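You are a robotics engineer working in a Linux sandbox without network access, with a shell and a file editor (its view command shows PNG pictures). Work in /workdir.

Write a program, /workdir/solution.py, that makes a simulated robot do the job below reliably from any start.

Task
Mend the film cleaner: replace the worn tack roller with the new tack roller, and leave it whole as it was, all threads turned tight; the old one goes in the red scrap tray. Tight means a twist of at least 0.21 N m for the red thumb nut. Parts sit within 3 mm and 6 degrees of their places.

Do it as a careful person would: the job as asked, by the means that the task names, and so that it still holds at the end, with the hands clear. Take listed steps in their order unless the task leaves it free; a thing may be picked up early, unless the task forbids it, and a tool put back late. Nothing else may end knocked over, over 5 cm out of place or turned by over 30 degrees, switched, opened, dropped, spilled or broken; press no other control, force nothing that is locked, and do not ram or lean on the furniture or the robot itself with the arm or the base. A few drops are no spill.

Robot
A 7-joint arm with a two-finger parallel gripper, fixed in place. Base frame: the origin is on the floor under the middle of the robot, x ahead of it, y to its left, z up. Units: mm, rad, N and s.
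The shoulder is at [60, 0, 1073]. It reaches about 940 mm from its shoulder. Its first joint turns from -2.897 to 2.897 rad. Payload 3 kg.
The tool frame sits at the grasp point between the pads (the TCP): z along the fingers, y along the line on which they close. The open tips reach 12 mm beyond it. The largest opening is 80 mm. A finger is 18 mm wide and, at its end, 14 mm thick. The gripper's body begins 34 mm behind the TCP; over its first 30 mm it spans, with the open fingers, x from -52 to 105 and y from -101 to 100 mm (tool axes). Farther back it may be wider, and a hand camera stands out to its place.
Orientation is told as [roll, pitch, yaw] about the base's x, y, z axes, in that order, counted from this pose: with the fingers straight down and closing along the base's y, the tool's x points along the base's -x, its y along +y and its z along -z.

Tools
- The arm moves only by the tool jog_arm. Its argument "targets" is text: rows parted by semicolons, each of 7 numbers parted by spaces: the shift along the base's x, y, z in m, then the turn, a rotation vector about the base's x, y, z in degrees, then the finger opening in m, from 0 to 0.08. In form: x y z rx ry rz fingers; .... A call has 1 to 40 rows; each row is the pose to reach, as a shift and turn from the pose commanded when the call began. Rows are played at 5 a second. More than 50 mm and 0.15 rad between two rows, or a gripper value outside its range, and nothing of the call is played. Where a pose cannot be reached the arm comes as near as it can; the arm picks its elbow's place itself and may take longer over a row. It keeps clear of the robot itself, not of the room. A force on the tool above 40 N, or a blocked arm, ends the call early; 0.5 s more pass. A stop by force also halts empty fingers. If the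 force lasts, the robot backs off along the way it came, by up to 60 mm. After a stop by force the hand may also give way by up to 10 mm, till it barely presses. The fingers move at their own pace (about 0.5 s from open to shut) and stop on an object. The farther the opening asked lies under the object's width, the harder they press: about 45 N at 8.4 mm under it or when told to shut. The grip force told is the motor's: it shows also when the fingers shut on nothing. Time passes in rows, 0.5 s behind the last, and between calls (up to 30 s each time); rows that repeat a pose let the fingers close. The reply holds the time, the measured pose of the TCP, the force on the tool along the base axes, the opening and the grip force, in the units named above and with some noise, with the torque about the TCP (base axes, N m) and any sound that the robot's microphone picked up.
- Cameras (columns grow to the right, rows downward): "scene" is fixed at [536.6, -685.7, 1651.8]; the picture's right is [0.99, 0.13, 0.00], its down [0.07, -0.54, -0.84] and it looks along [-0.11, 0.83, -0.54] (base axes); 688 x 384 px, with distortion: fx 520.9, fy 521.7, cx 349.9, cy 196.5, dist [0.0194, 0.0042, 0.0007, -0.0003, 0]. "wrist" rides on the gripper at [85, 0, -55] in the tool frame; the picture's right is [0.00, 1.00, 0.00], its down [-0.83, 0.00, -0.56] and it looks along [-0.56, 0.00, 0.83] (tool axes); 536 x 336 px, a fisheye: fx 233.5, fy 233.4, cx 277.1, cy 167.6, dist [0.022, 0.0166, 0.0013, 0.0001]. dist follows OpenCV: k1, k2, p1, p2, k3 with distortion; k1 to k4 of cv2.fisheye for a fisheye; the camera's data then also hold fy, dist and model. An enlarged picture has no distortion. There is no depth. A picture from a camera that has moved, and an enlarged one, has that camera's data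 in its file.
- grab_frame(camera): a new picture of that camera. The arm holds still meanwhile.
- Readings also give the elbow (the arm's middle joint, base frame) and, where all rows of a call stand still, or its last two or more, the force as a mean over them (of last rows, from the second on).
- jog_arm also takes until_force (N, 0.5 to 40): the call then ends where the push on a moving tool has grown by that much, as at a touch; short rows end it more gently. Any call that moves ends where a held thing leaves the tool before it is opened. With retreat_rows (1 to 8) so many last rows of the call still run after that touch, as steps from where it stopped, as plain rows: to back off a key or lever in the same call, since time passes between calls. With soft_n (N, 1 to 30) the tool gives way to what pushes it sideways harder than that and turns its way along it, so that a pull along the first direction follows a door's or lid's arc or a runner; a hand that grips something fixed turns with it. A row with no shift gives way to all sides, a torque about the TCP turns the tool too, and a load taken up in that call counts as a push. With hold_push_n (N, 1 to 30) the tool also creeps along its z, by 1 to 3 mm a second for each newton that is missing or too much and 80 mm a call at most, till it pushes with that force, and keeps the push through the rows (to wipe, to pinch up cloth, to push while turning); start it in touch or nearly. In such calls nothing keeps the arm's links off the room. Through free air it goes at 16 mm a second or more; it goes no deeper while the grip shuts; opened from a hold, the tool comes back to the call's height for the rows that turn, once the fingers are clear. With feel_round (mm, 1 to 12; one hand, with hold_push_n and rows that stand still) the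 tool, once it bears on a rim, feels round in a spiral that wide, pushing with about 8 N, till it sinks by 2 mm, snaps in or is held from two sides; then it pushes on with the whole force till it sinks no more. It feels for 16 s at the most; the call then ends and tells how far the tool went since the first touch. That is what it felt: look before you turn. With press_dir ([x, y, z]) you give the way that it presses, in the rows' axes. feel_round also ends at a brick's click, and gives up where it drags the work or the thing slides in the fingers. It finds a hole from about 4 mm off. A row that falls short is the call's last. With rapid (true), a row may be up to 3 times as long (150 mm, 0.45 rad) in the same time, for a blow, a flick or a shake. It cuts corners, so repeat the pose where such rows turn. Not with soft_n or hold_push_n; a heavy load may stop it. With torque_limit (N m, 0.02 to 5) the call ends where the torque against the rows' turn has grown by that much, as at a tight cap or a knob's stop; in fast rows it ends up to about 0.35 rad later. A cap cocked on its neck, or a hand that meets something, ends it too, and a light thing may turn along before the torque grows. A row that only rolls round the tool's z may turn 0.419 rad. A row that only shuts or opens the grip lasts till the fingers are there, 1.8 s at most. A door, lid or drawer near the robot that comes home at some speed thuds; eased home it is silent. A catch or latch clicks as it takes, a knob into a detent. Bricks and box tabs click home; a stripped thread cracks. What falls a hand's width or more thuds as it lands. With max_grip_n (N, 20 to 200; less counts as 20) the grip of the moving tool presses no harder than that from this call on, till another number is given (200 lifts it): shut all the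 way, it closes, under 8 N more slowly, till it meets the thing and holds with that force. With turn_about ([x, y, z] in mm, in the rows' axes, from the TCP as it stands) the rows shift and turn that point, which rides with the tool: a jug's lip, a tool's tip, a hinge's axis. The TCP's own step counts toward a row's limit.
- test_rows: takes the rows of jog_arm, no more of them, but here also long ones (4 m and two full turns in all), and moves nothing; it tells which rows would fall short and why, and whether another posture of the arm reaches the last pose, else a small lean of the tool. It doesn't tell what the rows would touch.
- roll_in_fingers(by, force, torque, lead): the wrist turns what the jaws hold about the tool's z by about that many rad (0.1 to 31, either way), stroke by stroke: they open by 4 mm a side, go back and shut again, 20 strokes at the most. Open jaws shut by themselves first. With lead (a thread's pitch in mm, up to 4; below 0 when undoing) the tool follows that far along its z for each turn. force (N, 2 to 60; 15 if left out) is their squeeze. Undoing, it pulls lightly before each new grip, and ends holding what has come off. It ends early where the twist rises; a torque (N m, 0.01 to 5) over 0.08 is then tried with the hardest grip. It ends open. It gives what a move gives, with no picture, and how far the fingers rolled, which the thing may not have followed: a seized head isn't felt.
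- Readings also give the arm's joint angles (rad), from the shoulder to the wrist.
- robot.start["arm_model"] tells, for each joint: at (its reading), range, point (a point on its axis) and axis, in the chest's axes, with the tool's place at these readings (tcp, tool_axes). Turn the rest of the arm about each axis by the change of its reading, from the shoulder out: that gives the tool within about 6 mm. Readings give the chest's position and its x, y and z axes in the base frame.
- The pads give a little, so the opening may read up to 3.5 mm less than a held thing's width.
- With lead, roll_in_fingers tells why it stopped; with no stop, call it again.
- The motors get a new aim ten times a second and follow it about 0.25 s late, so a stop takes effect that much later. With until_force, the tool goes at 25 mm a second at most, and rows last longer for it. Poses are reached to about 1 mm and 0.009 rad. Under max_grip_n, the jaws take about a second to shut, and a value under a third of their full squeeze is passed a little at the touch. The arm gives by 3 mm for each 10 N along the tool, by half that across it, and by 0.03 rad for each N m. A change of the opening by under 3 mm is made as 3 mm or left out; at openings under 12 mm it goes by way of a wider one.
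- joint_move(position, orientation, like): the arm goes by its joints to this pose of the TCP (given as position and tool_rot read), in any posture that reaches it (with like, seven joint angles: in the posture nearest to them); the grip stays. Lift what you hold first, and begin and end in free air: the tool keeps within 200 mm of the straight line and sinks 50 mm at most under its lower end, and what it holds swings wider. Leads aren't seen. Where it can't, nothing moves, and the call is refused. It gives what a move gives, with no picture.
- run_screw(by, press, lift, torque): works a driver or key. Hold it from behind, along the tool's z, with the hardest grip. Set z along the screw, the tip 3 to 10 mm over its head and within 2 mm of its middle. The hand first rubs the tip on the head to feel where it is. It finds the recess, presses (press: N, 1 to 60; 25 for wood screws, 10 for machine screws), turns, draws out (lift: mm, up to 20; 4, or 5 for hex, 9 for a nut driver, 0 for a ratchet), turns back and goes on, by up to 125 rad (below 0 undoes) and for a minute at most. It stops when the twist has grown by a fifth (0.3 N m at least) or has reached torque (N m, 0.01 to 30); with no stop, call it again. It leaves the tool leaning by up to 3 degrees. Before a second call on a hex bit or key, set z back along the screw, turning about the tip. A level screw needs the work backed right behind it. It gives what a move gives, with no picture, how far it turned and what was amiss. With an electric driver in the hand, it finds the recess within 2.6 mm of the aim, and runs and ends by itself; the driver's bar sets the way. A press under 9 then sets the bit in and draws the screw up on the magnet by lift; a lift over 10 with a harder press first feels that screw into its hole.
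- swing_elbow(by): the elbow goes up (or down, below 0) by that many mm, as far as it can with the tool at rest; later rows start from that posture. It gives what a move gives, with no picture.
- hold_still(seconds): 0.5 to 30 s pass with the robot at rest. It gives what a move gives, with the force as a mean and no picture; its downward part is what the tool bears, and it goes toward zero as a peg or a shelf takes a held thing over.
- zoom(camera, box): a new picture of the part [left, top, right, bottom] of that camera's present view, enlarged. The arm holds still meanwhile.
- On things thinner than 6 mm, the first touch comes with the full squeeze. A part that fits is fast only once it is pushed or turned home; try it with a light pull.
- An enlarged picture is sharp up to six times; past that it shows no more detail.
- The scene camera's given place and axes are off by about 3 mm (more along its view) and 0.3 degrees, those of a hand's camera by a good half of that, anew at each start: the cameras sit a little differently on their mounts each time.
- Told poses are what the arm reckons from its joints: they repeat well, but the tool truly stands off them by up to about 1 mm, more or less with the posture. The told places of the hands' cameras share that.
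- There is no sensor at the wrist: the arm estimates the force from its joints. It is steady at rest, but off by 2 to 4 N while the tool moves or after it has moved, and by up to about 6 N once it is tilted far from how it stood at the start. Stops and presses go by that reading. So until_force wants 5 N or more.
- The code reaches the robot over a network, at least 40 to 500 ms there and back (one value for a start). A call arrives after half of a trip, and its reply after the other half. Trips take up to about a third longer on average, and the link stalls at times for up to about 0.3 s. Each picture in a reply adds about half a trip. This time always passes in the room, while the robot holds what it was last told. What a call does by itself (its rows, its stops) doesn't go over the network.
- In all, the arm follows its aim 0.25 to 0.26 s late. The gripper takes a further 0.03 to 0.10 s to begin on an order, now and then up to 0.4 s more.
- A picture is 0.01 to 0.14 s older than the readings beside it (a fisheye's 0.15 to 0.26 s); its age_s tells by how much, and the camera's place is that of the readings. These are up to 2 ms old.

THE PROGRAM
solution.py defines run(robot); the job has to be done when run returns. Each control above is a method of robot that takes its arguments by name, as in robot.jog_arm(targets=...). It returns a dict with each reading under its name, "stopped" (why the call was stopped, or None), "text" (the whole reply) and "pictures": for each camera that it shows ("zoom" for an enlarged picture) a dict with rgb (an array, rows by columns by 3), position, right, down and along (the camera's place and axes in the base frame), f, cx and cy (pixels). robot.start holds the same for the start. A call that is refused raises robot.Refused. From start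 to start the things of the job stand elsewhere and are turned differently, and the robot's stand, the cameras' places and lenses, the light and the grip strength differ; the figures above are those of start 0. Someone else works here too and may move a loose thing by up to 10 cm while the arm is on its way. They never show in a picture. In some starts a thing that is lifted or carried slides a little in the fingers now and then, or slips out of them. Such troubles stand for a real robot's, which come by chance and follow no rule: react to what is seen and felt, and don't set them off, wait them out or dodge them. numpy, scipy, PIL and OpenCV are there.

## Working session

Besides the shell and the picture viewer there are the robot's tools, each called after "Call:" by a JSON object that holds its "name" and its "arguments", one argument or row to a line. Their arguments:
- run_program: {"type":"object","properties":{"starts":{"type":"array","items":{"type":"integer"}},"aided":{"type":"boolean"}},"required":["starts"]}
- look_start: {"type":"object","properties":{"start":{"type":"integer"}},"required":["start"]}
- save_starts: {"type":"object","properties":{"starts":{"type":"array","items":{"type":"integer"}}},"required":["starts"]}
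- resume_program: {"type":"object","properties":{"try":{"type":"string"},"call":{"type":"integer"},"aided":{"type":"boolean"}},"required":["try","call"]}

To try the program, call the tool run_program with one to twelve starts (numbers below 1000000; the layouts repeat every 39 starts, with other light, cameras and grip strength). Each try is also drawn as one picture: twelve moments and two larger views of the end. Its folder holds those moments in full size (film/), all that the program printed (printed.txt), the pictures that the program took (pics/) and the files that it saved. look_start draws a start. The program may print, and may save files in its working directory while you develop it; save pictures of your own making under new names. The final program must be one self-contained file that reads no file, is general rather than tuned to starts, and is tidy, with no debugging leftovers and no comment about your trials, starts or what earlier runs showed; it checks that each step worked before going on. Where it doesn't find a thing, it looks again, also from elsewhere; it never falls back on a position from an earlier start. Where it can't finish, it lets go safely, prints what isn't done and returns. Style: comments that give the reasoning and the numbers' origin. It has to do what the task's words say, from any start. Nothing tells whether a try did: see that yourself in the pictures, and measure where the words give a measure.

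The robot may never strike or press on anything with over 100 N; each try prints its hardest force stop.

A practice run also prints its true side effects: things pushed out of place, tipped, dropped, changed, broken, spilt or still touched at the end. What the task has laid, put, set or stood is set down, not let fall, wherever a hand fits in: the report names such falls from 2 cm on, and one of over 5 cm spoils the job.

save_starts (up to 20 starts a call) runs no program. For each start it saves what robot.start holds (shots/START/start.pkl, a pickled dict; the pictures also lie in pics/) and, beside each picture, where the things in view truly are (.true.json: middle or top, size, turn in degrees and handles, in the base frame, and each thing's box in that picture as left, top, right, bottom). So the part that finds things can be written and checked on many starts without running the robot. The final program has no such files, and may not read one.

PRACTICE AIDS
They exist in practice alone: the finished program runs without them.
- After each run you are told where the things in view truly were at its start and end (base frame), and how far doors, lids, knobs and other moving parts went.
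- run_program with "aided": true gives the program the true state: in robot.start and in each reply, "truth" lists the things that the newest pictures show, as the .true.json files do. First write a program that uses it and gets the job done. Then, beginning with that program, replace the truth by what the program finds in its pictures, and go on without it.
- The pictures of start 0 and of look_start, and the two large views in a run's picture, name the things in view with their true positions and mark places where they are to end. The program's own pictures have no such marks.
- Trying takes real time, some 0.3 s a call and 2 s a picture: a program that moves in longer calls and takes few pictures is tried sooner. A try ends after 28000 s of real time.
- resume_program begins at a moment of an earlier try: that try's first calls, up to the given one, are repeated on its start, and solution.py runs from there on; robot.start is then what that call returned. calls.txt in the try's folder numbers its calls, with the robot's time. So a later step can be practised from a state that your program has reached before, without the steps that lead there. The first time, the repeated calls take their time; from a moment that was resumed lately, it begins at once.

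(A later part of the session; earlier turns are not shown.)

```bash
cd /workdir && sed -n 1,380p src/f_job.py
```

```text
# ======================================================================================
# The job
# ======================================================================================

# The shares of an outline that have to show for a part to count as seen, and as plainly seen.
FOUND, PLAIN = 0.55, 0.8
# The arm's estimate of a torque carries its joints' friction, up to about 0.2 N m. So a nut is
# run down to half as much again as the 0.21 N m asked for, and then eased on to nearly thrice.
SNUG, TIGHT = 0.33, 0.6
# Where a part does not go in, it is tried a little to each side (machine's x and y).
ASIDE = ((0, 0), (1, 0), (-1, 0), (0, 1), (0, -1), (2, 0), (-2, 0), (1, 1), (-1, -1), (1, -1), (-1, 1))


class Job:
    def __init__(self, robot):
        self.arm = Arm(robot)
        self.nuts = [thumb_nut("left thumb nut"), thumb_nut("right thumb nut")]
        self.bar = bridge_bar()
        self.white = roller("white adhesive roll", "white", "any")
        self.worn = roller("worn tack roller", "mottled", "any")
        self.new = roller("new tack roller", "blue", "blue")
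        self.tray = scrap_tray()
        self.parts = [*self.nuts, self.bar, self.white, self.worn, self.new, self.tray]
        self.frame = self.bench = None
        self.seats = {}

    # ---- Finding things ---------------------------------------------------------------

    def sight_machine(self):
        """Roughly finds the machine. Where the arm hides it, the arm turns aside."""
        arm, start = self.arm, self.arm.pose
        for swing in (0, -25, 20, -50, -75, -100):
            about = shift(*arm.shoulder) @ turn(z=swing * DEG) @ shift(*-arm.shoulder)
            arm.go(about @ start)
            views = [arm.look_from_afar(), arm.look()]
            for view in views:
                pose = find_machine(view, arm.shoulder)
                if pose is not None:
                    # Two cameras far apart tell the distance much better than one.
                    both = fit(views, MACHINE_TOP, pose, (40, 40, 40, 0, 0, 0.05), (30, 15, 8, 4))
                    return both.pose if both.share > FOUND else pose
        raise Mishap("the machine is not in sight")

    def within_reach(self, pose):
        """The pose, drawn toward the robot or pushed away from it as far as reach and room need."""
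        arm, bench = self.arm, self.bench
        terrain, hand = bench and bench.terrain(12), surface(hand_boxes(80), 12)
        for pull in sorted(range(-200, 400, 20), key=abs):
            near = shift(*(pull * arm.inward(pose))) @ pose
            if arm.reaches(near) and (bench is None or bench.headroom(terrain, near, hand) > 5):
                return near
        raise Mishap("a place to look from is out of reach")

    def hover(self, part, tool):
        """Goes to where the camera has a lying part in the middle of its picture, turned as `tool`.

        A held roller fills the picture's middle, so then the hand keeps 150 mm to the side.
        """
        arm = self.arm
        pose = tool_at(place(at_height(part.pose, self.frame[2, 3] + 175)), arm.split(tool)[1] - np.pi, 20 * DEG)
        if arm.held:
            outward = place(pose) - moved(self.frame, (0, 300, 0))  # from the card, which stands tall
            pose = pose @ shift(y=np.copysign(150, pose[:3, 1] @ outward))
        self.travel(self.within_reach(pose))

    def overview(self, x, y=-40):
        """From here the camera takes in the table's depth, and the card is well behind the hand."""
        return self.within_reach(self.frame @ tool_at((x, y, 330), -90 * DEG, 15 * DEG))

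    def measure_machine(self):
        """Finds the machine to a few tenths of a mm, and the camera's true seat with it.

        Each nut is seen with the hand turned three ways: an error of the seat turns with the
        hand, the nut does not. Two leaning views tell the seat's height.
        """
        arm, views = self.arm, []
        self.frame = self.sight_machine()
        for x in (0, -260, 260):
            arm.go(self.overview(x))
            views.append(arm.look())
            near = find_machine(views[-1], arm.shoulder) if x == 0 else None
            self.frame, share, _, _ = fit(views, MACHINE_TOP, self.frame if near is None else near,
                                          (20, 20, 20, 0, 0, 0.05), (20, 10, 5, 3), (0, 0, 0, 0.005, 0.005, 0.005))
        if share < FOUND:
            raise Mishap("the machine is not where it seemed to be")
        close = []
        for x, yaw, pitch in ((STUD, 180, -20), (STUD, 120, 0), (STUD, -135, 0), (STUD, -30, 0),
                              (-STUD, -10, 25), (-STUD, -30, 0), (-STUD, -135, 0), (-STUD, 120, 0)):
            point = moved(self.frame, (x, 0, 190 if pitch else 180))
            arm.go(self.within_reach(tool_at(point, arm.bearing(point) + yaw * DEG, pitch * DEG)))
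            close.append(arm.look())
        self.frame, share, _, fix = fit(close, MACHINE_TOP, self.frame, (8, 8, 8, 0, 0, 0.03), (8, 6, 4, 2, 1.2, 1.2),
                                        mount_spread=(3, 3, 4, 0.006, 0.006, 0.006))
        if share < FOUND:
            raise Mishap("the machine's top does not look as it should")
        arm.mount = arm.mount @ fix
        for view in views:
            view.pose = view.pose @ fix
        return views

    def prepare(self):
        views = self.measure_machine()
        places = {self.nuts[0]: (-STUD, 0, NUT_SEAT), self.nuts[1]: (STUD, 0, NUT_SEAT), self.bar: (0, 0, BAR_SEAT),
                  self.white: (0, 0, ROLL_SEAT), self.worn: (0, 0, TACK_SEAT)}
        for part, point in places.items():
            part.pose = part.seat = self.seats[part] = self.frame @ shift(*point)
        self.seats[self.new] = self.seats[self.worn]
        self.bench = Bench(self.arm, self.frame, self.parts)
        # Nothing is taken apart before the new roller and the tray have been found.
        for part in (self.tray, self.new):
            if not self.spot(part, views):
                views += self.search(part)
        self.bench.learn(views)

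    def binned(self, part, pose):
        """Whether a part at this pose has come to lie in the tray."""
        return part is not self.tray and np.all(np.abs(place(inverse(self.tray.pose) @ pose)[:2]) < TRAY_INSIDE)

    def ground(self, part, pose):
        """The height of what a part at this pose lies on."""
        if self.binned(part, pose):
            return moved(self.tray.pose, (*place(inverse(self.tray.pose) @ pose)[:2], TRAY_FLOOR))[2]
        return self.frame[2, 3]

    def fit_lying(self, part, views, guess):
        """Fits a part that lies on the table. Only the tray may tilt: it can lean on the machine's
        foot. Wide reaches can catch the table's edge or a shadow, so narrow ones come first."""
        spread = [(10, 10, 3), (0.05, 0.05, 0.1)] if part is self.tray else [(10, 10, 1), (0, 0, 0.1)]
        spread = np.ravel(spread @ np.abs(guess[:3, :3]).round(2))
        solids = part.looks(guess)
        if part.kind == "nut" and self.binned(part, guess):  # red does not show on red
            solids = [NUT_BOSS if NUT_BOSS in solids else Solid(NUT_HOLE.corners, "not red")]
        views = [view.behind(self.bench.machine_screens()) for view in views]
        matches = (fit(views, solids, guess, spread, reaches) for reaches in ((4, 3, 2, 1.2), (9, 6, 4, 2, 1.2)))
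        # Both shares count: a block in deep shade must not rule a roller out, and a bar that is
        # off along its length fits its long sides, but not its holes.
        return best_match((match._replace(share=(match.share + match.overall) / 2) for match in matches), PLAIN)

    def ways_to_lie(self, part, guess):
        """Poses to try around a guess. From above, a nut's outline is the same upside down as
        upright, so that is ruled out first, by the boss."""
        if part.kind != "nut":
            flat = at_height(level(place(guess), heading(guess)), self.ground(part, guess) + part.half[2])
            ways = [flat @ level((0, y, 0), yaw * DEG) for y, yaw in ((0, 0), (0, 3), (0, -3), (6, 0), (-6, 0))]
            # A bar that has fallen may stand on its edge.
            return ways + [flat @ shift(0, y, 14) @ turn(x=90 * DEG) for y in (0, 12, -12) if part is self.bar]
        # A flat nut's yaw does not show. Square to the machine, it can be gripped close beside it.
        foot = at_height(level(place(guess), heading(self.frame)), self.ground(part, guess))
        # It can also rest on its rim, or at 42 degrees on its rim and its boss.
        ways = [(0, 180), (0, 0)] + [(yaw, lean) for lean in (90, 42) for yaw in range(0, 360, 30)]
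        return [foot @ turn(z=yaw * DEG) @ nut_on_table(lean * DEG) for yaw, lean in ways]

    def blot(self, view):
        """Where a nut's hole or boss may be in the tray: darker than round about, both along the
        tray and across it, which the shade of its walls is not."""
        grid = cells((0, 0), TRAY_INSIDE)
        points = moved(self.tray.pose, np.dstack([grid, np.full(grid.shape[:2], TRAY_FLOOR + 17)]))
        colour, seen = view.behind([self.worn.screen()]).sample(points)
        dark = np.minimum(*(cv2.morphologyEx(colour[..., 0], cv2.MORPH_BLACKHAT, np.ones(line, np.uint8))
                            for line in ((9, 1), (1, 9))))
        score = cv2.GaussianBlur(dark * ndimage.binary_erosion(seen, iterations=2), (0, 0), 1.2)
        return shift(*points[np.unravel_index(np.argmax(score), score.shape)])

    def spot(self, part, views, around=None):
        """Looks for a part on the table, within 160 mm of a pose or anywhere. Tells if it is found."""
        bench = self.bench
        grid, allowed = bench.grid, True
        if around is not None:
            middle = place(inverse(self.frame) @ around)[:2]
            grid = cells(middle, [190 + part.half[0]] * 2)
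            allowed = np.linalg.norm(grid - middle, axis=-1) < 160
        allowed = allowed & ~bench.lookup(bench.taken(part), grid)
        if part.kind == "nut":  # seen at a flat angle, a drawing on the card seems to lie on the table
            allowed &= np.linalg.norm(grid - place(inverse(self.frame) @ views[-1].pose)[:2], axis=-1) < 400
        top = TopView([view.behind(bench.machine_screens()) for view in views], self.frame, grid, part.half[2])
        guesses = itertools.chain(top.candidates(part, allowed), [] if around is None else [around])
        if part.kind == "nut" and around is not None and self.binned(part, around):
            guesses = itertools.chain([self.blot(views[-1])], guesses)
        poses = (pose for guess in guesses for pose in self.ways_to_lie(part, guess))
        if part is self.tray and around is not None and tilt(around) > 2 * DEG:
            poses = itertools.chain([around], poses)  # one picture hardly tells a tilt: keep it while it fits
        matches = (self.fit_lying(part, views, pose) for pose in poses)
        # A fit may slide onto a neighbour of the same shape.
        twins = [place(other.pose) for other in bench.loose(part) if other.kind == part.kind]
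        match = best_match((match for match in matches if match.share > 0
                            and all(np.linalg.norm(place(match.pose) - twin) > 20 for twin in twins)), PLAIN)
        if match.share < (PLAIN if part.kind == "nut" else FOUND):  # any red corner is half a nut
            return False
        # Of the poses that look alike, the nearest keeps the part the way round it was.
        was = match.pose if part.pose is None or part.kind == "nut" else part.pose
        part.pose = max(likenesses(part, match.pose), key=lambda same: same[:3, 0] @ was[:3, 0])
        if part is not self.tray:  # the table's height is known better than one picture tells it
            part.pose = raised(part.pose, self.ground(part, part.pose) - part.bottom(part.pose))
        return True

    def look_past(self):
        """A picture in which what the held part hides does not count."""
        arm = self.arm
        view = arm.look()
        return view.behind([(arm.pose @ arm.grasp, -arm.held.half - 2, arm.held.half + 2)]) if arm.held else view

    def search(self, part):
        """Looks the table over from one place after another. Gives the pictures."""
        views = []
        for x, y in ((0, -40), (-260, -40), (260, -40), (130, -160), (-130, -160), (-380, 60), (380, 0)):
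            self.travel(self.overview(x, y))
            views.append(self.look_past())
            found = self.spot(part, views[-1:])
            if found and part.kind == "nut":  # from up here it is a dozen pixels wide, so make sure
                self.hover(part, self.arm.pose)
                found = self.spot(part, [self.look_past()], part.pose)
            if found:
                return views
        if part.kind == "nut":  # it may have bounced into the tray
            self.hover(self.tray, self.arm.pose)
            if self.find(self.tray) and self.spot(part, [self.look_past()], self.tray.pose):
                return views
        raise Mishap(f"the {part.name} is nowhere to be seen")

    def find(self, part):
        """Looks for a part that should lie under the hand. Tells if it still lay there."""
        was = part.pose
        if not self.spot(part, [self.look_past()], was):
            self.search(part)
        end = part.half * (part.kind != "nut")
        return np.linalg.norm(moved(was, end) - moved(part.pose, end)) < 12

    def look_aslant(self, seat, y, z):
        """A picture of a seat with the fingers at y and z. Heights show best aslant from the front."""
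        x = place(inverse(self.frame) @ seat)[0]
        self.travel(self.within_reach(self.frame @ tool_at((x, y, z), -90 * DEG)))
        return self.arm.look()

    def seated(self, part):
        """Whether the part is level and down in its seat. A roller's blocks are lost in the slots'
        shade, and its drum tells the height only to about 1.5 mm."""
        seat, nut = self.seats[part], part.kind == "nut"
        spread = (0.3, 0.3, 5, 0, 0, 0) if nut else (1, 0.3, 5, 0, 0.05, 0.003)
        match = fit([self.look_aslant(seat, -25, 180 if nut else 166)], part.solids[:1], seat, spread, (5, 3, 1.5))
        off = inverse(seat) @ match.pose
        return match.share > FOUND and abs(off[2, 3]) < (1.5 if nut else 2.5) and tilt(off) < 1 * DEG

    def inspect(self, spread=(2, 0.5, 1.5, 0.02, 0.08, 0.005), sunk=False):
        """Measures how the held part sits now. Between flat pads it can only slide in their
        plane and turn about the line on which they close; a roller can also spin.

        A guess far from the known grasp has to fit clearly better to be believed. Of a part
        that is `sunk` into the machine, blocks and holes are hidden or in shade.
        """
        arm, part = self.arm, self.arm.held
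        view = arm.look()
        slides = [shift(x, 0, z) for x, z in ((0, 0), (-5, 0), (5, 0), (0, 5), (0, -5), (-11, 0), (11, 0))]
        if part.kind == "nut":
            spread = (spread[0], 0.5, spread[2], 0, 0, 0)
        else:
            slides += [turn(y=angle * DEG) for angle in (6, -6, 14, -14, 24, -24)]
        spins = part.kind == "roller" and not sunk
        spread = np.add(spread, (0, 0, 0, 0.08 * spins, 0, 0))
        best, to_beat = None, 0.4
        for slide in slides:
            guess = arm.pose @ slide @ arm.grasp
            match = fit([view], part.solids[:1] if sunk else part.looks(guess), guess, spread, (4, 2, 1.2))
            if match.overall > to_beat:
                best, to_beat = match.pose, match.overall + 0.1
            if to_beat > 0.9:
                break
        if best is not None:
            seen = inverse(arm.pose) @ best
            arm.grasp = turn(y=rotvec(seen @ inverse(arm.grasp))[1]) @ arm.grasp
            arm.grasp[:3, 3] = place(seen) * (1, 0, 1)
            # Square blocks jam in the slots from about 3 degrees on; the fit is good to 1.
            spin = rotvec(inverse(arm.grasp) @ seen)[0]
            if spins and abs(spin) > 1.5 * DEG:
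                arm.grasp = arm.grasp @ turn(x=spin)

    # ---- Taking and leaving -----------------------------------------------------------

    def travel(self, target):
        """Goes to a pose through free air. With a part it comes down the last 30 mm at 25 mm a
        second: should the part slip, the shut fingers would strike it."""
        arm = self.arm
        arm.raise_elbow()
        *way, over, _ = self.bench.route(target)
        slow = min(30, over[2, 3] - target[2, 3]) if arm.held else 0
        arm.go(*way, over, raised(target, slow))
        if slow > 0:
            arm.go(target, step=5)
        arm.raise_elbow()

    def close_on(self, part, pose):
        """Shuts the jaws, which draw the part into their middle and line it up with the pads."""
        arm = self.arm
        arm.fingers(0)
        if abs(arm.gap - part.width) > 4:
            arm.fingers(part.width + OPEN_BY)
            raise Mishap(f"the jaws did not close on the {part.name}")
        grasp = inverse(arm.pose) @ pose
        grasp[:3, :3] = (turn(*np.cross((0, 1, 0), grasp[:3, 0]) * grasp[1, 0]) @ grasp)[:3, :3]
        grasp[1, 3] = 0
        arm.held, arm.grasp, part.seat = part, grasp, None

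    def let_go(self):
        """Opens the jaws and draws them off the part."""
        arm, part = self.arm, self.arm.held
        arm.held = None
        arm.fingers(part.width + LET_GO_BY)
        arm.creep(way_off(arm.pose) * 45, 5, 20)

    def drag(self, part):
        """Slides a part away from what leaves the hand no room to grip it."""
        arm = self.arm
        if self.binned(part, part.pose):  # the tray would slide along
            raise Mishap(f"the hand has no room at the {part.name} in the tray")
        tool, way = self.bench.plan_drag(part)
        arm.opening = 0.0
        self.travel(raised(tool, 20))
        arm.creep(place(tool) - place(arm.pose), 1, 15)
        arm.creep(place(way), 2, 25)
        arm.creep(UP * 40, 5, 20)
        arm.fingers(80)
        part.pose = way @ part.pose

    def pick(self, part, wanted):
        """Takes a part from the table. Someone may move it at any time, so it is looked at
        from above and again just before the fingers go down, until both looks agree."""
        arm = self.arm
        for _ in range(8):
            plan = self.bench.plan_pick(part, wanted)
            self.hover(part, plan[0] @ plan[1] if plan else arm.pose)
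            if not self.find(part):
                continue
            plan = self.bench.plan_pick(part, wanted)
            if plan is None:
                self.drag(part)
                continue
            pose, hold, arm.opening = plan
            off = way_off(pose @ hold)
            self.travel(shift(*(off * 45)) @ pose @ hold)
            seen, share, _, _ = self.fit_lying(part, [arm.look()], pose)
            if share < FOUND or np.linalg.norm(place(seen) - place(pose)) > 5:
                continue
            arm.go(shift(*(off * 30)) @ seen @ hold)
            arm.settle(shift(*(off * 30)) @ seen @ hold, within=0.6)
            arm.creep(place(seen @ hold) - place(arm.pose), 2, 10)
            if np.linalg.norm(place(arm.pose) - place(seen @ hold)) > 3.5:
                raise Mishap(f"the fingers met something at the {part.name}")
            part.pose = seen
            self.close_on(part, seen)
            self.bench.clear_away(part)
            arm.creep(UP * 15, 2.5, 25)
            return
        raise Mishap(f"the {part.name} does not stay in one place")

    def lift_out(self, part):
        """Takes the bar or a roller straight up out of the machine."""
        arm, seat = self.arm, part.seat
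        tool = seat @ WORK_GRIPS[part.kind]
        clear = moved(self.frame, (0, 0, STUD_TOP + part.half[2] + 10))[2] - seat[2, 3]
        arm.opening = part.width + 14
        self.travel(raised(tool, clear + 10))
        arm.go(raised(tool, 32))
        arm.settle(raised(tool, 32), ends(part, inverse(WORK_GRIPS[part.kind])), 0.5)
        arm.creep(UP * (tool[2, 3] - arm.pose[2, 3]), 2, 10)
        if arm.pose[2, 3] > tool[2, 3] + 3:
            raise Mishap(f"the fingers met something at the {part.name}")
        self.close_on(part, seat)
        for force in (15, 30):
            if not arm.creep(UP * (tool[2, 3] + clear - arm.pose[2, 3]), 2, force):
                self.inspect()
                return
        part.seat = seat
        self.let_go()
        raise Mishap(f"the {part.name} sticks")

    def set_down(self, pose):
        """Lowers the held part from just over a pose until it bears on something, and lets go."""
        arm, part = self.arm, self.arm.held
        tool = pose @ inverse(arm.grasp)
        arm.go(raised(tool, 10), step=5)
        # A second, firmer push tells a touch from the jump in the force estimate at a move's start.
```

```bash
cd /workdir && sed -n 380,760p src/f_job.py
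```

```text
        # A second, firmer push tells a touch from the jump in the force estimate at a move's start.
        for force in (7, 13):
            arm.creep(UP * (tool[2, 3] - 8 - arm.pose[2, 3]), 1, force)
            if arm.pose[2, 3] < tool[2, 3] + 2.5:
                break
        if self.height_over(pose) > 7:
            self.inspect()  # it touches early if it has slid down in the fingers
        if self.height_over(pose) > 7:
            raise Mishap(f"something lies where the {part.name} was to go")
        part.pose = pose
        self.let_go()

    def park(self, part, next_hold=None):
        """Lays the held part on a free place and sees that it lies there."""
        arm = self.arm
        next_hold = WORK_GRIPS[part.kind] if next_hold is None else next_hold
        pose = self.bench.plan_parking(part, inverse(arm.grasp), next_hold)
        try:
            self.travel(raised(pose, 25) @ inverse(arm.grasp))
            self.inspect()
            self.set_down(pose)
        except Mishap:
            if arm.held:  # something is in the way there, so the next try takes another place
                self.bench.shun(part, pose)
            raise
        self.hover(part, arm.pose)
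        self.find(part)

    def regrip(self, part, hold):
        """Changes the grip by way of the table, unless it is near the one wanted."""
        for tries in range(6):
            off = min((inverse(hold) @ inverse(same) for same in likenesses(part, self.arm.grasp)),
                      key=lambda pose: np.linalg.norm(rotvec(pose)))
            lean = np.abs(rotvec(off))
            if np.abs(place(off)).max() < 5 and lean[1] < 6 * DEG and lean[0] < 3 * DEG:
                return
            if tries:
                self.bench.shun(part, part.pose)
            self.park(part, hold)
            self.pick(part, hold)
        raise Mishap(f"the {part.name} cannot be gripped as it has to be")

    # ---- The nuts ---------------------------------------------------------------------

    def over_stud(self, seat):
        """A nut's pose on a stud for which the wrist is in the middle of its range."""
        return level(place(seat), self.arm.bearing(place(seat)) - 135 * DEG)

    def unscrew(self, nut):
        arm, seat = self.arm, self.over_stud(nut.seat)
        tool = seat @ WORK_GRIPS["nut"]
        arm.opening = nut.width + OPEN_BY
        self.travel(raised(tool, 40))
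        arm.settle(raised(tool, 40), within=0.4)
        if arm.creep(UP * (tool[2, 3] - arm.pose[2, 3]), 2, 10) and arm.pose[2, 3] > tool[2, 3] + 3:
            raise Mishap(f"the fingers met something at the {nut.name}")
        # It takes six turns, and one call makes two or three. A nut that does not follow is
        # gripped harder.
        for force in (20, 20, 20, 20, 50, 50, 20, 20):
            arm.roll(by=-31, force=force, lead=-THREAD_PITCH)
            if arm.gap < nut.width + 3:
                break
        else:
            raise Mishap(f"the {nut.name} does not come off")
        self.close_on(nut, arm.pose @ inverse(WORK_GRIPS["nut"]))
        if arm.creep(UP * 15, 1, 15):
            nut.seat = self.seats[nut]
            self.let_go()
            raise Mishap(f"the {nut.name} still hangs on its thread")
        self.inspect((0.5, 0.5, 3, 0, 0, 0))

    def screw_on(self, nut):
        arm, seat = self.arm, self.over_stud(self.seats[nut])
        self.regrip(nut, WORK_GRIPS["nut"])
        # On the thread's start it sits 4 mm lower than on top of the stud, and a touch is felt
        # about 1 mm early: a stop within 3.2 mm of the start means that it is on.
        start = raised(seat, THREAD_LENGTH)
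        start = max(likenesses(nut, start), key=lambda pose: (pose @ inverse(arm.grasp))[:3, 0] @ seat[:3, 0])
        self.travel(raised(start, 12) @ inverse(arm.grasp))
        self.inspect((1, 0.5, 0.7, 0, 0, 0))
        for aside in ASIDE:
            tool = start @ shift(*np.multiply(aside, 1.4), 0) @ inverse(arm.grasp)
            arm.go(raised(tool, 9))
            arm.settle(raised(tool, 9))
            arm.creep(UP * -13, 0.5, 7)
            if arm.pose[2, 3] < tool[2, 3] + 3.2:
                break
            arm.creep(UP * 5, 1, 20)
        else:
            raise Mishap(f"the {nut.name} does not go onto its stud")
        arm.held, nut.pose, nut.seat = None, seat, self.seats[nut]
        self.tighten(nut)

    def tighten(self, nut):
        """Turns until the twist has risen in two calls running, and sees that the nut is down."""
        arm, stops = self.arm, 0
        for call in range(9):
            # Two calls run the nut nearly down. From then on the pads need the hardest grip,
            # or they slide on it before it is tight.
            reply = arm.roll(by=6 if stops else 31, force=60 if stops or call > 1 else 20,
                             lead=THREAD_PITCH, torque=SNUG)
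            stops = stops + 1 if "twist" in (reply["stopped"] or "") else 0
            if stops == 2:
                self.ease_home(nut)
                break
            # The fingers follow the nut down, but their tips stay 5 mm over the bar.
            arm.go(shift(*(place(nut.seat) + UP * 9 - place(arm.pose))) @ arm.pose, step=2)
        arm.creep(UP * 30, 5, 20)
        if stops < 2 or not self.seated(nut):
            nut.seat, nut.lost_at = None, nut.pose
            raise Mishap(f"the {nut.name} is not down and tight")

    def ease_home(self, nut):
        """The last twist is slow, so that it ends at once. The pads hold best against a lobe's
        flank, and 46 degrees bring them to one: the lobes are 30 degrees apart."""
        arm = self.arm
        tool = raised(self.over_stud(nut.seat) @ WORK_GRIPS["nut"], 1)
        arm.go(tool, step=2)
        arm.settle(tool, within=0.5)
        arm.fingers(0)
        arm.play([arm.pose @ turn(z=angle * DEG) for angle in range(2, 48, 2)], torque_limit=TIGHT)
        arm.fingers(nut.width + 16)

    # ---- Rollers and bar --------------------------------------------------------------

    def scrap(self, part):
        """Lays the worn roller in the tray. Someone may move that, so it is looked at from
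        beside it, where all of it shows, and again from just over it."""
        arm, tray = self.arm, self.tray
        for tries in range(8):
            self.hover(tray, tray.pose @ min(likenesses(tray, WORK_GRIPS["roller"]),
                                             key=lambda hold: arm.twist(tray.pose @ hold)))
            self.inspect()
            if not self.find(tray):
                continue
            # Another grip means a way over the table, so it costs more.
            holds = [(0, inverse(arm.grasp))] + [(50 + cost, hold) for cost, hold in grips(part, rolls=(0,))]
            pose, hold = self.bench.plan_scrapping(part, tray, holds)
            if hold is not holds[0][1]:
                self.regrip(part, hold)
                continue
            self.travel(raised(pose @ hold, 42))
            if not self.over_tray() and tries < 4:  # by then the looks from beside it outweigh this one
                continue
            self.set_down(pose)
            if not self.in_tray(part):
                part.lost_at = pose
                raise Mishap(f"the {part.name} does not lie in the tray")
            return
        raise Mishap("the tray does not stay in one place")

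    def over_tray(self):
        """Whether the tray is still under the hand. From so close the held roller hides most of
        its outline, so this goes by its colour: red within its rim, and none around it."""
        half = self.tray.half
        grid = cells((0, 0), half[:2] + 30)
        rim = moved(self.tray.pose, np.dstack([grid, np.full(grid.shape[:2], half[2])]))
        colour, seen = self.look_past().sample(rim)
        outside = box_distance(grid, -half[:2], half[:2])
        wrong = (colour_maps(colour)["red"] > 0.5) != (outside < 0)
        return wrong[seen & (np.abs(outside) > 6)].mean() < 0.04

    def in_tray(self, part):
        """Whether a roller lies flat on the tray's floor, where its edges show against the red."""
        tray, solids = self.tray, roller("", "", "not red", "not red").solids
        self.hover(tray, self.arm.pose)
        view = self.arm.look()
        self.spot(tray, [view], tray.pose)
        was = inverse(tray.pose) @ part.pose
        ways = [(*place(was)[:2], heading(was))] + [(x, y, yaw) for x in (0, -14, 14) for y, yaw in (
            (0, 0), (-14, 0), (14, 0), (-28, 0), (28, 0), (0, 0.2), (0, -0.2))]
        guesses = (tray.pose @ level((x, y, 7), yaw) for x, y, yaw in ways)
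        matches = (fit([view], solids, guess, (10, 10, 2, 0, 0, 0.1), (12, 8, 4, 2)) for guess in guesses)
        match = best_match(matches, FOUND)
        if match.share < FOUND:
            return False
        part.pose = match.pose
        ends_at = moved(inverse(tray.pose) @ match.pose, [(-89, 0, 0), (89, 0, 0)])
        return np.all(np.abs(ends_at - (0, 0, 7)) < (112, 42, 6))

    def line_up(self, part, pose):
        """Brings the held part to a pose over the machine, by how it sits in the fingers now."""
        arm = self.arm
        self.regrip(part, WORK_GRIPS[part.kind])
        pose = max(likenesses(part, pose), key=lambda same: (same @ inverse(arm.grasp))[:3, 0] @ self.frame[:3, 0])
        for _ in range(3):
            self.travel(raised(pose, 16) @ inverse(arm.grasp))
            self.inspect()
            before = arm.grasp
            self.regrip(part, WORK_GRIPS[part.kind])
            if arm.grasp is before:
                break
        arm.go(pose @ inverse(arm.grasp), step=8)
        arm.settle(pose @ inverse(arm.grasp), ends(part, arm.grasp))

    def height_over(self, seat):
        return (self.arm.pose @ self.arm.grasp)[2, 3] - seat[2, 3]

    def is_down(self, seat):
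        """Whether the held part is home. Arm and camera together tell its height to about 2 mm."""
        return self.height_over(seat) < 3 and tilt(self.arm.pose @ self.arm.grasp) < 2 * DEG

    def slide_in(self, part, seat):
        """Lowers a roller down the slots, which leave its blocks about 0.4 mm of play.

        A push of 3 N on one end turns it in the pads, too little for the arm to feel, so the
        slots' chamfers cannot guide it: it sways through their mouths, and a picture tells
        whether an end has been left hanging.
        """
        arm = self.arm
        for _ in range(3):
            stopped = arm.creep(UP * -10, 0.35, 18, (0.7, 0.7), self.frame)
            self.inspect(sunk=True)
            if stopped or tilt(arm.pose @ arm.grasp) > 7 * DEG:
                return False
        for _ in range(3):
            if self.height_over(seat) > 10:
                arm.creep(UP * (7 - self.height_over(seat)), 1.5, 15, (0.4, 0.4), self.frame)
            arm.creep(UP * (-4 - self.height_over(seat)), 0.5, 15, (0.4, 0.4), self.frame)
            self.inspect(sunk=True)
            if self.is_down(seat):
                return True
            arm.creep(UP * 2, 1, 20)
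        return False

    def slip_over(self, part, seat):
        """Lowers the bar over the studs; its holes leave 0.7 mm of play."""
        arm = self.arm
        if not arm.creep(UP * -10, 0.5, 10, (0.5, 0.5), self.frame):
            arm.creep(UP * (-4 - self.height_over(seat)), 0.8, 10)
        self.inspect(sunk=True)
        return self.is_down(seat)

    def put_in(self, part):
        """Sets a roller or the bar into its seat, and lets go only when it is down."""
        arm, seat = self.arm, self.seats[part]
        top, lower = (STUD_TOP, self.slip_over) if part is self.bar else (POST_TOP, self.slide_in)
        mouth = self.frame @ shift(z=top + part.half[2] + 3)
        for tries, aside in enumerate(ASIDE, 1):
            self.line_up(part, mouth @ shift(*np.multiply(aside, 0.7), 0))
            if lower(part, seat):
                part.pose = part.seat = seat
                self.let_go()
                if not self.seated(part):
                    raise Mishap(f"the {part.name} is not down in its seat")
                return
            arm.creep(UP * (16 - self.height_over(mouth)), 2, 30)
            if tries % 3 == 0:  # the table squares up a part that sits askew in the fingers
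                self.park(part)
                self.pick(part, WORK_GRIPS[part.kind])
        raise Mishap(f"the {part.name} does not go in")

    # ---- The whole --------------------------------------------------------------------

    def take(self, part):
        if part.seat is None:
            self.pick(part, WORK_GRIPS[part.kind])
        elif part.kind == "nut":
            self.unscrew(part)
        else:
            self.lift_out(part)

    def on_machine(self, part):
        """The pose of a part that has dropped back into its seat or got caught over it, or None.

        Either end may hang as high as the posts or studs, and the bar may lie beside the studs.
        """
        seat = self.seats[part]
        # From one place alone, the posts' edges can pass for a drum's.
        views = [self.look_aslant(seat, y, 190) for y in (-35, 30)]
        top = POST_TOP if part.kind == "roller" else STUD_TOP
        rise = moved(self.frame, (0, 0, top + part.half[2]))[2] - seat[2, 3]
        heights = np.linspace(0, rise, 2 + int(rise / 20))
        # A roller's blocks are 166 mm apart.
        guesses = [raised(seat, (left + right) / 2) @ turn(y=(left - right) / 166 * (part.kind != "nut"))
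                   for left, right in itertools.product(heights, repeat=2)]
        if part is self.bar:
            guesses += [seat @ shift(x, y, 0) for x in (0, -15, 15) for y in (-27, 27)]
        spread = {"nut": (0.3, 0.3, 5, 0, 0, 0), "roller": (8, 5, 8, 0, 0.1, 0.05), "bar": (8, 8, 8, 0, 0.1, 0.1)}
        match = best_match((fit(views, part.solids[:1], guess, spread[part.kind], (9, 6, 4, 2, 1.2))
                            for guess in guesses), PLAIN)
        return match.pose if match.share > PLAIN and match.pose[2, 3] > seat[2, 3] - 3 else None

    def recover(self, part):
        """Finds a part that has slipped. Tells whether it is the worn roller, lying in the tray.

        A loss is felt up to a second late, so the hand may be well past the place by then.
        """
        lost, part.lost_at = part.lost_at, None
        part.pose = level(place(at_height(lost, self.frame[2, 3] + part.half[2])), heading(lost))
        if np.linalg.norm(place(lost)[:2] - place(self.seats[part])[:2]) < 250:
            part.seat = self.on_machine(part)
        if part.seat is not None:
            part.pose = part.seat
        elif part is self.worn and np.linalg.norm(place(lost) - place(self.tray.pose)) < 250 and self.in_tray(part):
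            return True
        else:
            self.hover(part, self.arm.pose)
            self.find(part)
        return False

    def get_clear(self):
        """Straight up, until nothing is near the hand."""
        arm = self.arm
        rise = self.frame[2, 3] + 200 - arm.pose[2, 3]
        if rise > 0:
            arm.creep(UP * rise, 5, 30)

    def bring(self, part, put):
        """One step of the job. After a mishap it starts over from how things are then."""
        for _ in range(8):
            try:
                if self.arm.wound():
                    self.travel(self.overview(0, -120))
                    self.arm.unwind()
                if part.lost_at is not None and self.recover(part):
                    return None
                if self.arm.held is not part:
                    self.take(part)
                return put(part)
            except (Mishap, self.arm.robot.Refused) as mishap:
                print(f"Trying again: {mishap}.")
                with contextlib.suppress(Mishap):
                    self.get_clear()
        raise Mishap(f"the {part.name} could not be brought to its place")

    def steps(self):
        off = [(f"take off the {part.name}", part, self.park) for part in (*self.nuts, self.bar, self.white)]
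        back = [(f"put in the {part.name}", part, self.put_in) for part in (self.new, self.white, self.bar)]
        return (off + [("lay the worn tack roller in the tray", self.worn, self.scrap)] + back
                + [(f"tighten the {nut.name}", nut, self.screw_on) for nut in self.nuts])

    def finish(self):
        """Leaves nothing in the hand, and the hand clear."""
        for _ in range(3 if self.bench else 0):
            with contextlib.suppress(Mishap, self.arm.robot.Refused):
                self.get_clear()
                if self.arm.held:
                    self.park(self.arm.held, inverse(self.arm.grasp))
                self.travel(self.overview(0, -120))
                return


def way_off(tool):
    """The way in which open fingers leave a part: as steeply up as their plane allows."""
    return unit(UP - tool[:3, 1] * tool[2, 1])


def ends(part, grasp):
    """The part's two ends in the tool frame."""
    return moved(grasp, np.outer((-0.9, 0.9), part.half * (1, 0, 0)))


def run(robot):
    job = Job(robot)
    steps = job.steps()
    try:
        job.prepare()
        while steps:
            job.bring(*steps[0][1:])
            print(f"Done: {steps.pop(0)[0]}.")
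    except (Mishap, robot.Refused) as trouble:
        print(f"Stopped: {trouble}. Not done: {'; '.join(step[0] for step in steps)}.")
    job.finish()
```

```bash
cd /workdir && cat src/a_geometry.py src/b_parts.py src/d_arm.py
```

```text
"""Replaces the film cleaner's worn tack roller.

The worn roller lies lowest in two slotted posts, under the white adhesive roll and a bridge
bar that two thumb nuts hold down. So nuts, bar and roll come off and are laid on the table,
the worn roller goes into the tray, and the machine is built up again on the new one.

Everything is placed by fitting the parts' outlines to the hand camera's pictures. Each step
is checked by the jaws' width, the force or a picture, and is started over when it has failed.
"""

import collections
import contextlib
import copy
import itertools

import cv2
import numpy as np
from scipy import ndimage
from scipy.optimize import least_squares
from scipy.spatial import ConvexHull
from scipy.spatial.transform import Rotation

# ======================================================================================
# Poses: 4 x 4 matrices, lengths in mm, angles in rad.
# ======================================================================================

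UP = np.array([0.0, 0.0, 1.0])
DEG = np.pi / 180
# The tool's axes at tool_rot = 0, from the robot's description.
FINGERS_DOWN = np.diag([-1.0, 1.0, -1.0, 1.0])


def shift(x=0.0, y=0.0, z=0.0):
    pose = np.eye(4)
    pose[:3, 3] = x, y, z
    return pose


def turn(x=0.0, y=0.0, z=0.0):
    """The turn given by a rotation vector."""
    pose = np.eye(4)
    pose[:3, :3] = cv2.Rodrigues(np.array([x, y, z], float))[0]
    return pose


def nudge(step):
    """A small change of pose: three shifts, then a rotation vector."""
    return shift(*step[:3]) @ turn(*step[3:])


def inverse(pose):
    return np.linalg.inv(pose)


def moved(pose, points):
    return np.asarray(points, float) @ pose[:3, :3].T + pose[:3, 3]


def place(pose):
    return pose[:3, 3].copy()


def rotvec(pose):
    return Rotation.from_matrix(pose[:3, :3]).as_rotvec()


def heading(pose):
    return np.arctan2(pose[1, 0], pose[0, 0])


def level(point, yaw=0.0):
    return shift(*point) @ turn(z=yaw)


def at_height(pose, z):
    return shift(z=z - pose[2, 3]) @ pose


def raised(pose, by):
    return shift(z=by) @ pose


def tilt(pose):
    """The angle between a pose's z and straight up."""
    return np.arccos(np.clip(pose[2, 2], -1, 1))


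def unit(vectors):
    return vectors / np.maximum(np.linalg.norm(vectors, axis=-1, keepdims=True), 1e-9)


def box_distance(points, low, high):
    """Distance from points to a box along the axes; below 0 inside it."""
    out = np.maximum(np.asarray(low) - points, points - np.asarray(high))
    return np.linalg.norm(np.maximum(out, 0), axis=-1) + np.minimum(out.max(axis=-1), 0)


def box_between(eye, points, low, high):
    """Which of the points the box hides from the eye (the slab test)."""
    way = points - eye
    way = np.where(np.abs(way) < 1e-9, 1e-9, way)
    a, b = (np.asarray(low) - eye) / way, (np.asarray(high) - eye) / way
    enter, leave = np.minimum(a, b).max(axis=-1), np.maximum(a, b).min(axis=-1)
    return (enter < leave) & (enter < 1) & (leave > 0)


# ======================================================================================
# The parts. Sizes are measured from pictures of them. A part's frame lies in its middle,
# x along its length, z up.
# ======================================================================================


class Solid:
    """A convex piece of a part, with the hue that sets it off. A hole is a flat disc.

    `cover` is a box inside it: what lies behind that is hidden for sure.
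    """

    def __init__(self, corners, hue, hole=False):
        self.corners, self.hue, self.hole = corners, hue, hole
        self.middle = (corners.min(axis=0) + corners.max(axis=0)) / 2
        self.cover = corners.min(axis=0) + 1.2, corners.max(axis=0) - 1.2

    def shifted(self, *step):
        return Solid(self.corners + step, self.hue, self.hole)


def slab(half, rounding):
    """Corners of a box whose edges are rounded."""
    signs = np.array(list(itertools.product((-1, 1), repeat=3)))
    arc = unit(np.array(list(itertools.product((0, 1), repeat=3))[1:], float))
    return (signs[:, None] * (np.subtract(half, rounding) + rounding * arc)).reshape(-1, 3)


def lathe(*rings):
    """Corners of a round body about z, from pairs of radius and height."""
    a = np.linspace(0, 2 * np.pi, 48, endpoint=False)
    return np.vstack([np.c_[r * np.cos(a), r * np.sin(a), np.full(48, z)] for r, z in rings])


def basin(*rims):
    """Corners of a tray, from each rim's half length, half width, corner radius and height."""
    rings = [(lathe((r, z)), (x - r, y - r, 0)) for x, y, r, z in rims]
    return np.vstack([ring + np.sign(ring + 1e-6) * half for ring, half in rings])


class Part:
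    """A loose thing: its looks, and where it was last known to be (base frame).

    `marks` are its patches of colour seen from above, as colour, x, half length and half
    width. `width` is what the jaws read on it.
    """

    def __init__(self, name, kind, half, width, solids, marks):
        self.name, self.kind, self.half, self.width = name, kind, np.array(half, float), width
        self.solids, self.marks = solids, marks
        self.pose = None
        self.seat = None  # its place in the machine, while it is there
        self.lost_at = None  # where it slipped from the fingers

    def looks(self, pose):
        """The solids that show at a pose: a nut's boss does only when the nut has tumbled."""
        return [NUT_HEAD, NUT_BOSS] if self.kind == "nut" and tilt(pose) > 30 * DEG else self.solids

    def screen(self):
        """The box that hides what lies behind it, with 3 mm to spare."""
        return self.pose, -self.half - 3, self.half + 3

    def bottom(self, pose):
        """The height of its lowest point at a pose."""
        solids = [NUT_HEAD, NUT_BOSS] if self.kind == "nut" else self.solids
        return min(moved(pose, solid.corners)[:, 2].min() for solid in solids)


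def roller(name, colour, hue, block_hue="dark"):
    """A drum of 34 mm between two black bearing blocks of 36 x 36 x 12 mm."""
    drum = Solid(lathe((16.3, -74.8), (17, -74.1), (17, 74.1), (16.3, 74.8))[:, ::-1], hue)
    # The gaps at the drum's ends are as black as the blocks: no edge of a block shows there.
    drum.cover = (-79, -15.8, -15.8), (79, 15.8, 15.8)
    block = Solid(slab((6, 18, 18), 1.6), block_hue)
    return Part(name, "roller", (91, 18, 18), 33.5, [drum, block.shifted(-83, 0, 0), block.shifted(83, 0, 0)],
                [(colour, 0, 65, 13), ("dark", -84, 6, 15), ("dark", 84, 6, 15)])


# A nut's red head has 12 lobes of mean radius 14.65 mm. The brass boss lies under it.
NUT_HEAD = Solid(lathe((13.25, -2.9), (14.65, -1.5), (14.65, 7.1), (13.25, 8.5)), "red")
NUT_BOSS = Solid(lathe((9, -8.5), (9, -2.9)), "yellow")
NUT_HOLE = Solid(lathe((4.1, 8.5)), "any", True)


def thumb_nut(name):
    return Part(name, "nut", (15, 15, 8.5), 29.2, [NUT_HEAD, NUT_HOLE], [("red", 0, 11, 11)])


def nut_on_table(lean):
    """A nut's pose over a point of the table when it leans toward x: 0 upright, pi upside down."""
    pose = turn(y=lean)
    return raised(pose, -thumb_nut("").bottom(pose))


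def bridge_bar():
    hole = Solid(lathe((5.1, 6)), "yellow", True)
    return Part("bridge bar", "bar", (130, 20, 6), 39.8,
                [Solid(slab((130, 20, 6), 1.1), "yellow"), hole.shifted(-STUD, 0, 0), hole.shifted(STUD, 0, 0)],
                [("yellow", 0, 128, 18)])


TRAY_FLOOR, TRAY_INSIDE = -11.0, np.array([110.0, 50.0])  # from the tray's middle


def scrap_tray():
    shell = Solid(basin((111, 51, 8, -15), (115, 55, 10, 13), (115, 55, 10, 15)), "red")
    return Part("scrap tray", "tray", (115, 55, 15), None, [shell], [("red", 0, 112, 52)])


# The machine's frame lies on the table under the middle of the rollers, x along them and y
# away from the robot. Heights of the parts' middles when they are in place:
TACK_SEAT, ROLL_SEAT, BAR_SEAT, NUT_SEAT = 61.0, 97.0, 121.8, 136.5
STUD, STUD_TOP, POST_TOP = 112.0, 140.0, 115.5
THREAD_PITCH, THREAD_LENGTH = 1.25, 7.0  # the studs are M8; a nut runs 7 mm on them
# The top of the whole machine, by which it is found.
MACHINE_TOP = [bridge_bar().solids[0].shifted(0, 0, BAR_SEAT)] + [
    solid.shifted(x, 0, NUT_SEAT) for x in (-STUD, STUD) for solid in thumb_nut("").solids]
# Base with its lugs, feed plates, the posts with the rollers and the bar, and the two nuts.
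MACHINE_BOXES = [((-137, -77, 0), (137, 77, 26)), ((-155, -12, 0), (155, 12, 12)),
                 ((-77, -82, 0), (77, 82, 47)), ((-131, -33, 0), (131, 33, 129)),
                 ((-128, -16, 0), (-96, 16, 146)), ((96, -16, 0), (128, 16, 146))]


# ======================================================================================
# The arm
# ======================================================================================


class Mishap(Exception):
    """A step did not work out."""


def hand_boxes(gap):
    """The hand as boxes in the tool frame: the four of the fingers first. From the robot's
    description and from pictures of it."""
    y = gap / 2
    return [((-9, y, -6), (9, y + 15, 12)), ((-9, -y - 15, -6), (9, -y, 12)),
            ((-11, y + 3, -37), (11, y + 26, -9)), ((-11, -y - 26, -37), (11, -y - 3, -9)),
            ((-20, -101, -113), (20, 101, -34)),  # body
            ((-52, -17, -85), (-29, 17, -46)),  # the box on its back
            ((76, -13, -86), (110, 13, -50)), ((45, -9, -135), (90, 9, -86)),  # the camera and its strut
            ((-50, -90, -250), (50, 60, -113))]  # flange, wrist and its knob


def surface(boxes, spacing=8.0):
    """Points on the faces of boxes."""
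    points = []
    for low, high in boxes:
        spans = (np.linspace(a, b, int(np.ceil((b - a) / spacing)) + 1) for a, b in zip(low, high))
        grid = np.stack(np.meshgrid(*spans), axis=-1).reshape(-1, 3)
        points.append(grid[box_distance(grid, low, high) > -1e-6])
    return np.vstack(points)


def tool_at(point, yaw, pitch=0.0):
    """The hand above a point, its camera toward `yaw`. A pitch lifts the camera's side."""
    return level(point, yaw + np.pi) @ FINGERS_DOWN @ turn(y=pitch)


class Arm:
    def __init__(self, robot):
        self.robot = robot
        start = robot.start
        self.shoulder = start["chest position"] + np.dot(start["arm_model"]["point"][0], start["chest axes"])
        self.mount = MOUNT
        self.opening = 80.0  # the one asked for
        self.held = None  # the part in the jaws
        self.grasp = None  # its pose in the tool frame
        self.note(start)

    def note(self, reply):
        self.reply = reply
        self.pose = shift(*reply["position"])
        self.pose[:3, :3] = Rotation.from_euler("xyz", reply["tool_rot"]).as_matrix() @ FINGERS_DOWN[:3, :3]
        self.gap = reply["finger_gap"]
        return reply

    def bearing(self, point):
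        return np.arctan2(*(point - self.shoulder)[1::-1])

    def inward(self, pose):
        """The level direction from a pose toward the robot."""
        return unit((self.shoulder - place(pose)) * (1, 1, 0))

    def split(self, pose):
        """An orientation as the fingers' lean from straight down, the yaw, and the wrist's twist.

        The last joint turns 164 degrees each way from a yaw 45 degrees left of the arm's
        bearing; the yaw is counted on from there, so no move runs through the joint's end.
        """
        axis = np.cross(UP, -pose[:3, 2])
        lean = unit(axis) * np.arctan2(np.linalg.norm(axis), -pose[2, 2])
        middle = self.bearing(place(pose)) + 45 * DEG
        # With the elbow swung out the hand turns even farther; the joint's reading tells which way.
        as_now = np.allclose(pose[:3, :3], self.pose[:3, :3], atol=0.15)
        about = -45 * DEG - self.reply["joint angles"][6] if as_now else 0.0
        twist = (heading(turn(*-lean) @ pose @ FINGERS_DOWN) - middle - about + np.pi) % (2 * np.pi) - np.pi + about
        return lean, middle + twist, twist

    def wrist(self, pose):
        """By the arm's model the wrist lies 207 mm behind the TCP and 88 mm toward the shoulder."""
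        flange = place(pose) - 207 * pose[:3, 2]
        return flange - 88 * unit(np.cross(pose[:3, 2], np.cross(flange - self.shoulder, pose[:3, 2])))

    def reaches(self, pose):
        """The model lets the wrist be 212 to 719 mm from the shoulder."""
        return 230 < np.linalg.norm(self.wrist(pose) - self.shoulder) < 709

    def twist(self, pose):
        """How far the last joint is from the middle of its range."""
        return abs(self.split(pose)[2])

    def raise_elbow(self):
        """The arm eases its last joint by swinging the elbow out, and may leave it there."""
        if abs(self.reply["joint angles"][2]) > 0.7 and self.twist(self.pose) < 120 * DEG:
            with contextlib.suppress(self.robot.Refused):
                self.note(self.robot.swing_elbow(by=100))
            self.feel_hold()

    def wound(self):
        """Where the upper arm stands upright, the first and the third joint can wind half a turn
        against each other. The arm then looks as before, but its first joint is near its end."""
        return abs(self.reply["joint angles"][2]) > 100 * DEG

    def unwind(self):
        """Back to the same pose with the shoulder's joints turned back. The hand swings meanwhile."""
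        angles = np.array(self.reply["joint angles"])
        half_turn = np.copysign(np.pi, angles[2])
        angles[:3] = angles[0] + half_turn, -angles[1], angles[2] - half_turn
        with contextlib.suppress(self.robot.Refused):
            self.note(self.robot.joint_move(position=self.reply["position"], orientation=self.reply["tool_rot"],
                                            like=angles.tolist()))
        self.feel_hold()

    def line(self, start, end, step=30.0):
        """Rows from one pose to another, starting and ending gently."""
        (lean0, yaw0, _), (lean1, yaw1, _) = self.split(start), self.split(end)
        way = place(end) - place(start)
        count = max(np.linalg.norm(way) / step, (np.linalg.norm(lean1 - lean0) + abs(yaw1 - yaw0)) / 0.14)
        count = int(count * np.pi / 2) + 1
        shares = (1 - np.cos(np.pi * np.arange(1, count + 1) / count)) / 2
        return [shift(*(place(start) + way * s)) @ turn(*(lean0 + (lean1 - lean0) * s))
                @ turn(z=yaw0 + (yaw1 - yaw0) * s) @ FINGERS_DOWN for s in shares]

    def play(self, poses, **options):
        """Plays rows, counted from the measured pose. Gives why they were stopped, or None."""
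        start = self.pose
        for first in range(0, len(poses), 40):
            rows = [(*(place(pose) - place(start)) / 1000, *rotvec(pose @ inverse(start)) / DEG, self.opening / 1000)
                    for pose in poses[first:first + 40]]
            targets = "; ".join(" ".join(f"{value:.6f}" for value in row) for row in rows)
            stopped = self.note(self.robot.jog_arm(targets=targets, **options))["stopped"]
            self.feel_hold()
            if stopped:
                return stopped
            start = poses[:first + 40][-1]
        return None

    def feel_hold(self):
        """The pads give up to 3.5 mm; jaws that are closer than that have lost the part."""
        if self.held and self.gap < self.held.width - 5:
            part, self.held = self.held, None
            part.lost_at = self.pose @ self.grasp
            raise Mishap(f"the {part.name} is not in the fingers")

    def go(self, *targets, step=30.0):
        """Straight lines through free air. Where it is stopped, the arm goes three rows back."""
        rows = []
        for target in targets:
            rows += self.line(rows[-1] if rows else self.pose, target, step)
        if self.play(rows):
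            reached = np.argmin([np.linalg.norm(place(row) - place(self.pose)) for row in rows])
            self.play(self.line(self.pose, rows[max(reached - 3, 0)]))
            raise Mishap("the arm met something on its way")
        if "out of reach" in self.reply["text"] and np.linalg.norm(place(self.pose) - place(targets[-1])) > 8:
            raise Mishap("the arm does not reach the place")

    def creep(self, way, step, force, sway=(0.0, 0.0), frame=np.eye(4)):
        """Moves in short rows until the push has grown by `force`; tells whether it has.

        With `sway` the hand swings that far along the frame's x and y meanwhile, slowly and
        out of step, so that a part that is a little off comes to its opening by and by.
        """
        count = int(np.ceil(np.linalg.norm(way) / step)) or 1
        rows = []
        for k in range(1, count + 1):
            swing = np.multiply(sway, np.sin(2 * np.pi * k / np.array([14, 10]))) * min(1, (count - k) / 3)
            rows.append(shift(*(np.multiply(way, k / count) + frame[:3, :2] @ swing)) @ self.pose)
        return self.play(rows, until_force=force) is not None

    def settle(self, target, points=((0, 0, 0),), within=0.3):
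        """Trims the pose until points of the tool frame stand over their places.

        The joints stick a little and then jump, so only about half of each error is taken.
        """
        for _ in range(10):
            miss = np.linalg.norm((moved(self.pose, points) - moved(target, points))[:, :2], axis=1).max()
            if miss < within:
                break
            error = inverse(self.pose) @ target
            self.play([self.pose @ nudge(0.55 * np.r_[place(error), rotvec(error)])] * 2)
        if miss > 3:
            raise Mishap("the arm does not come to the place")

    def fingers(self, opening):
        self.opening = min(opening, 80.0)
        self.play([self.pose] * 4)

    def roll(self, **how):
        reply = self.note(self.robot.roll_in_fingers(**how))
        self.opening = min(self.gap, 80.0)
        return reply

    def look(self):
        """A picture from the hand. It is up to 0.26 s old, so the arm first comes to rest.

        The camera's pose is reckoned from the tool's reading: then what is seen is in the
        arm's own coordinates, and the error of the arm's reckoning drops out.
        """
        self.note(self.robot.hold_still(seconds=0.5))
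        self.feel_hold()
        picture = self.robot.grab_frame(camera="wrist")["pictures"]["wrist"]
        margin = np.array([4, 0, 2])
        screens = [(self.pose, low - margin, high + margin) for low, high in hand_boxes(self.gap + 1)[:5]]
        return View(picture, self.pose @ self.mount, screens)

    def look_from_afar(self):
        return View(self.robot.grab_frame(camera="scene")["pictures"]["scene"])
```

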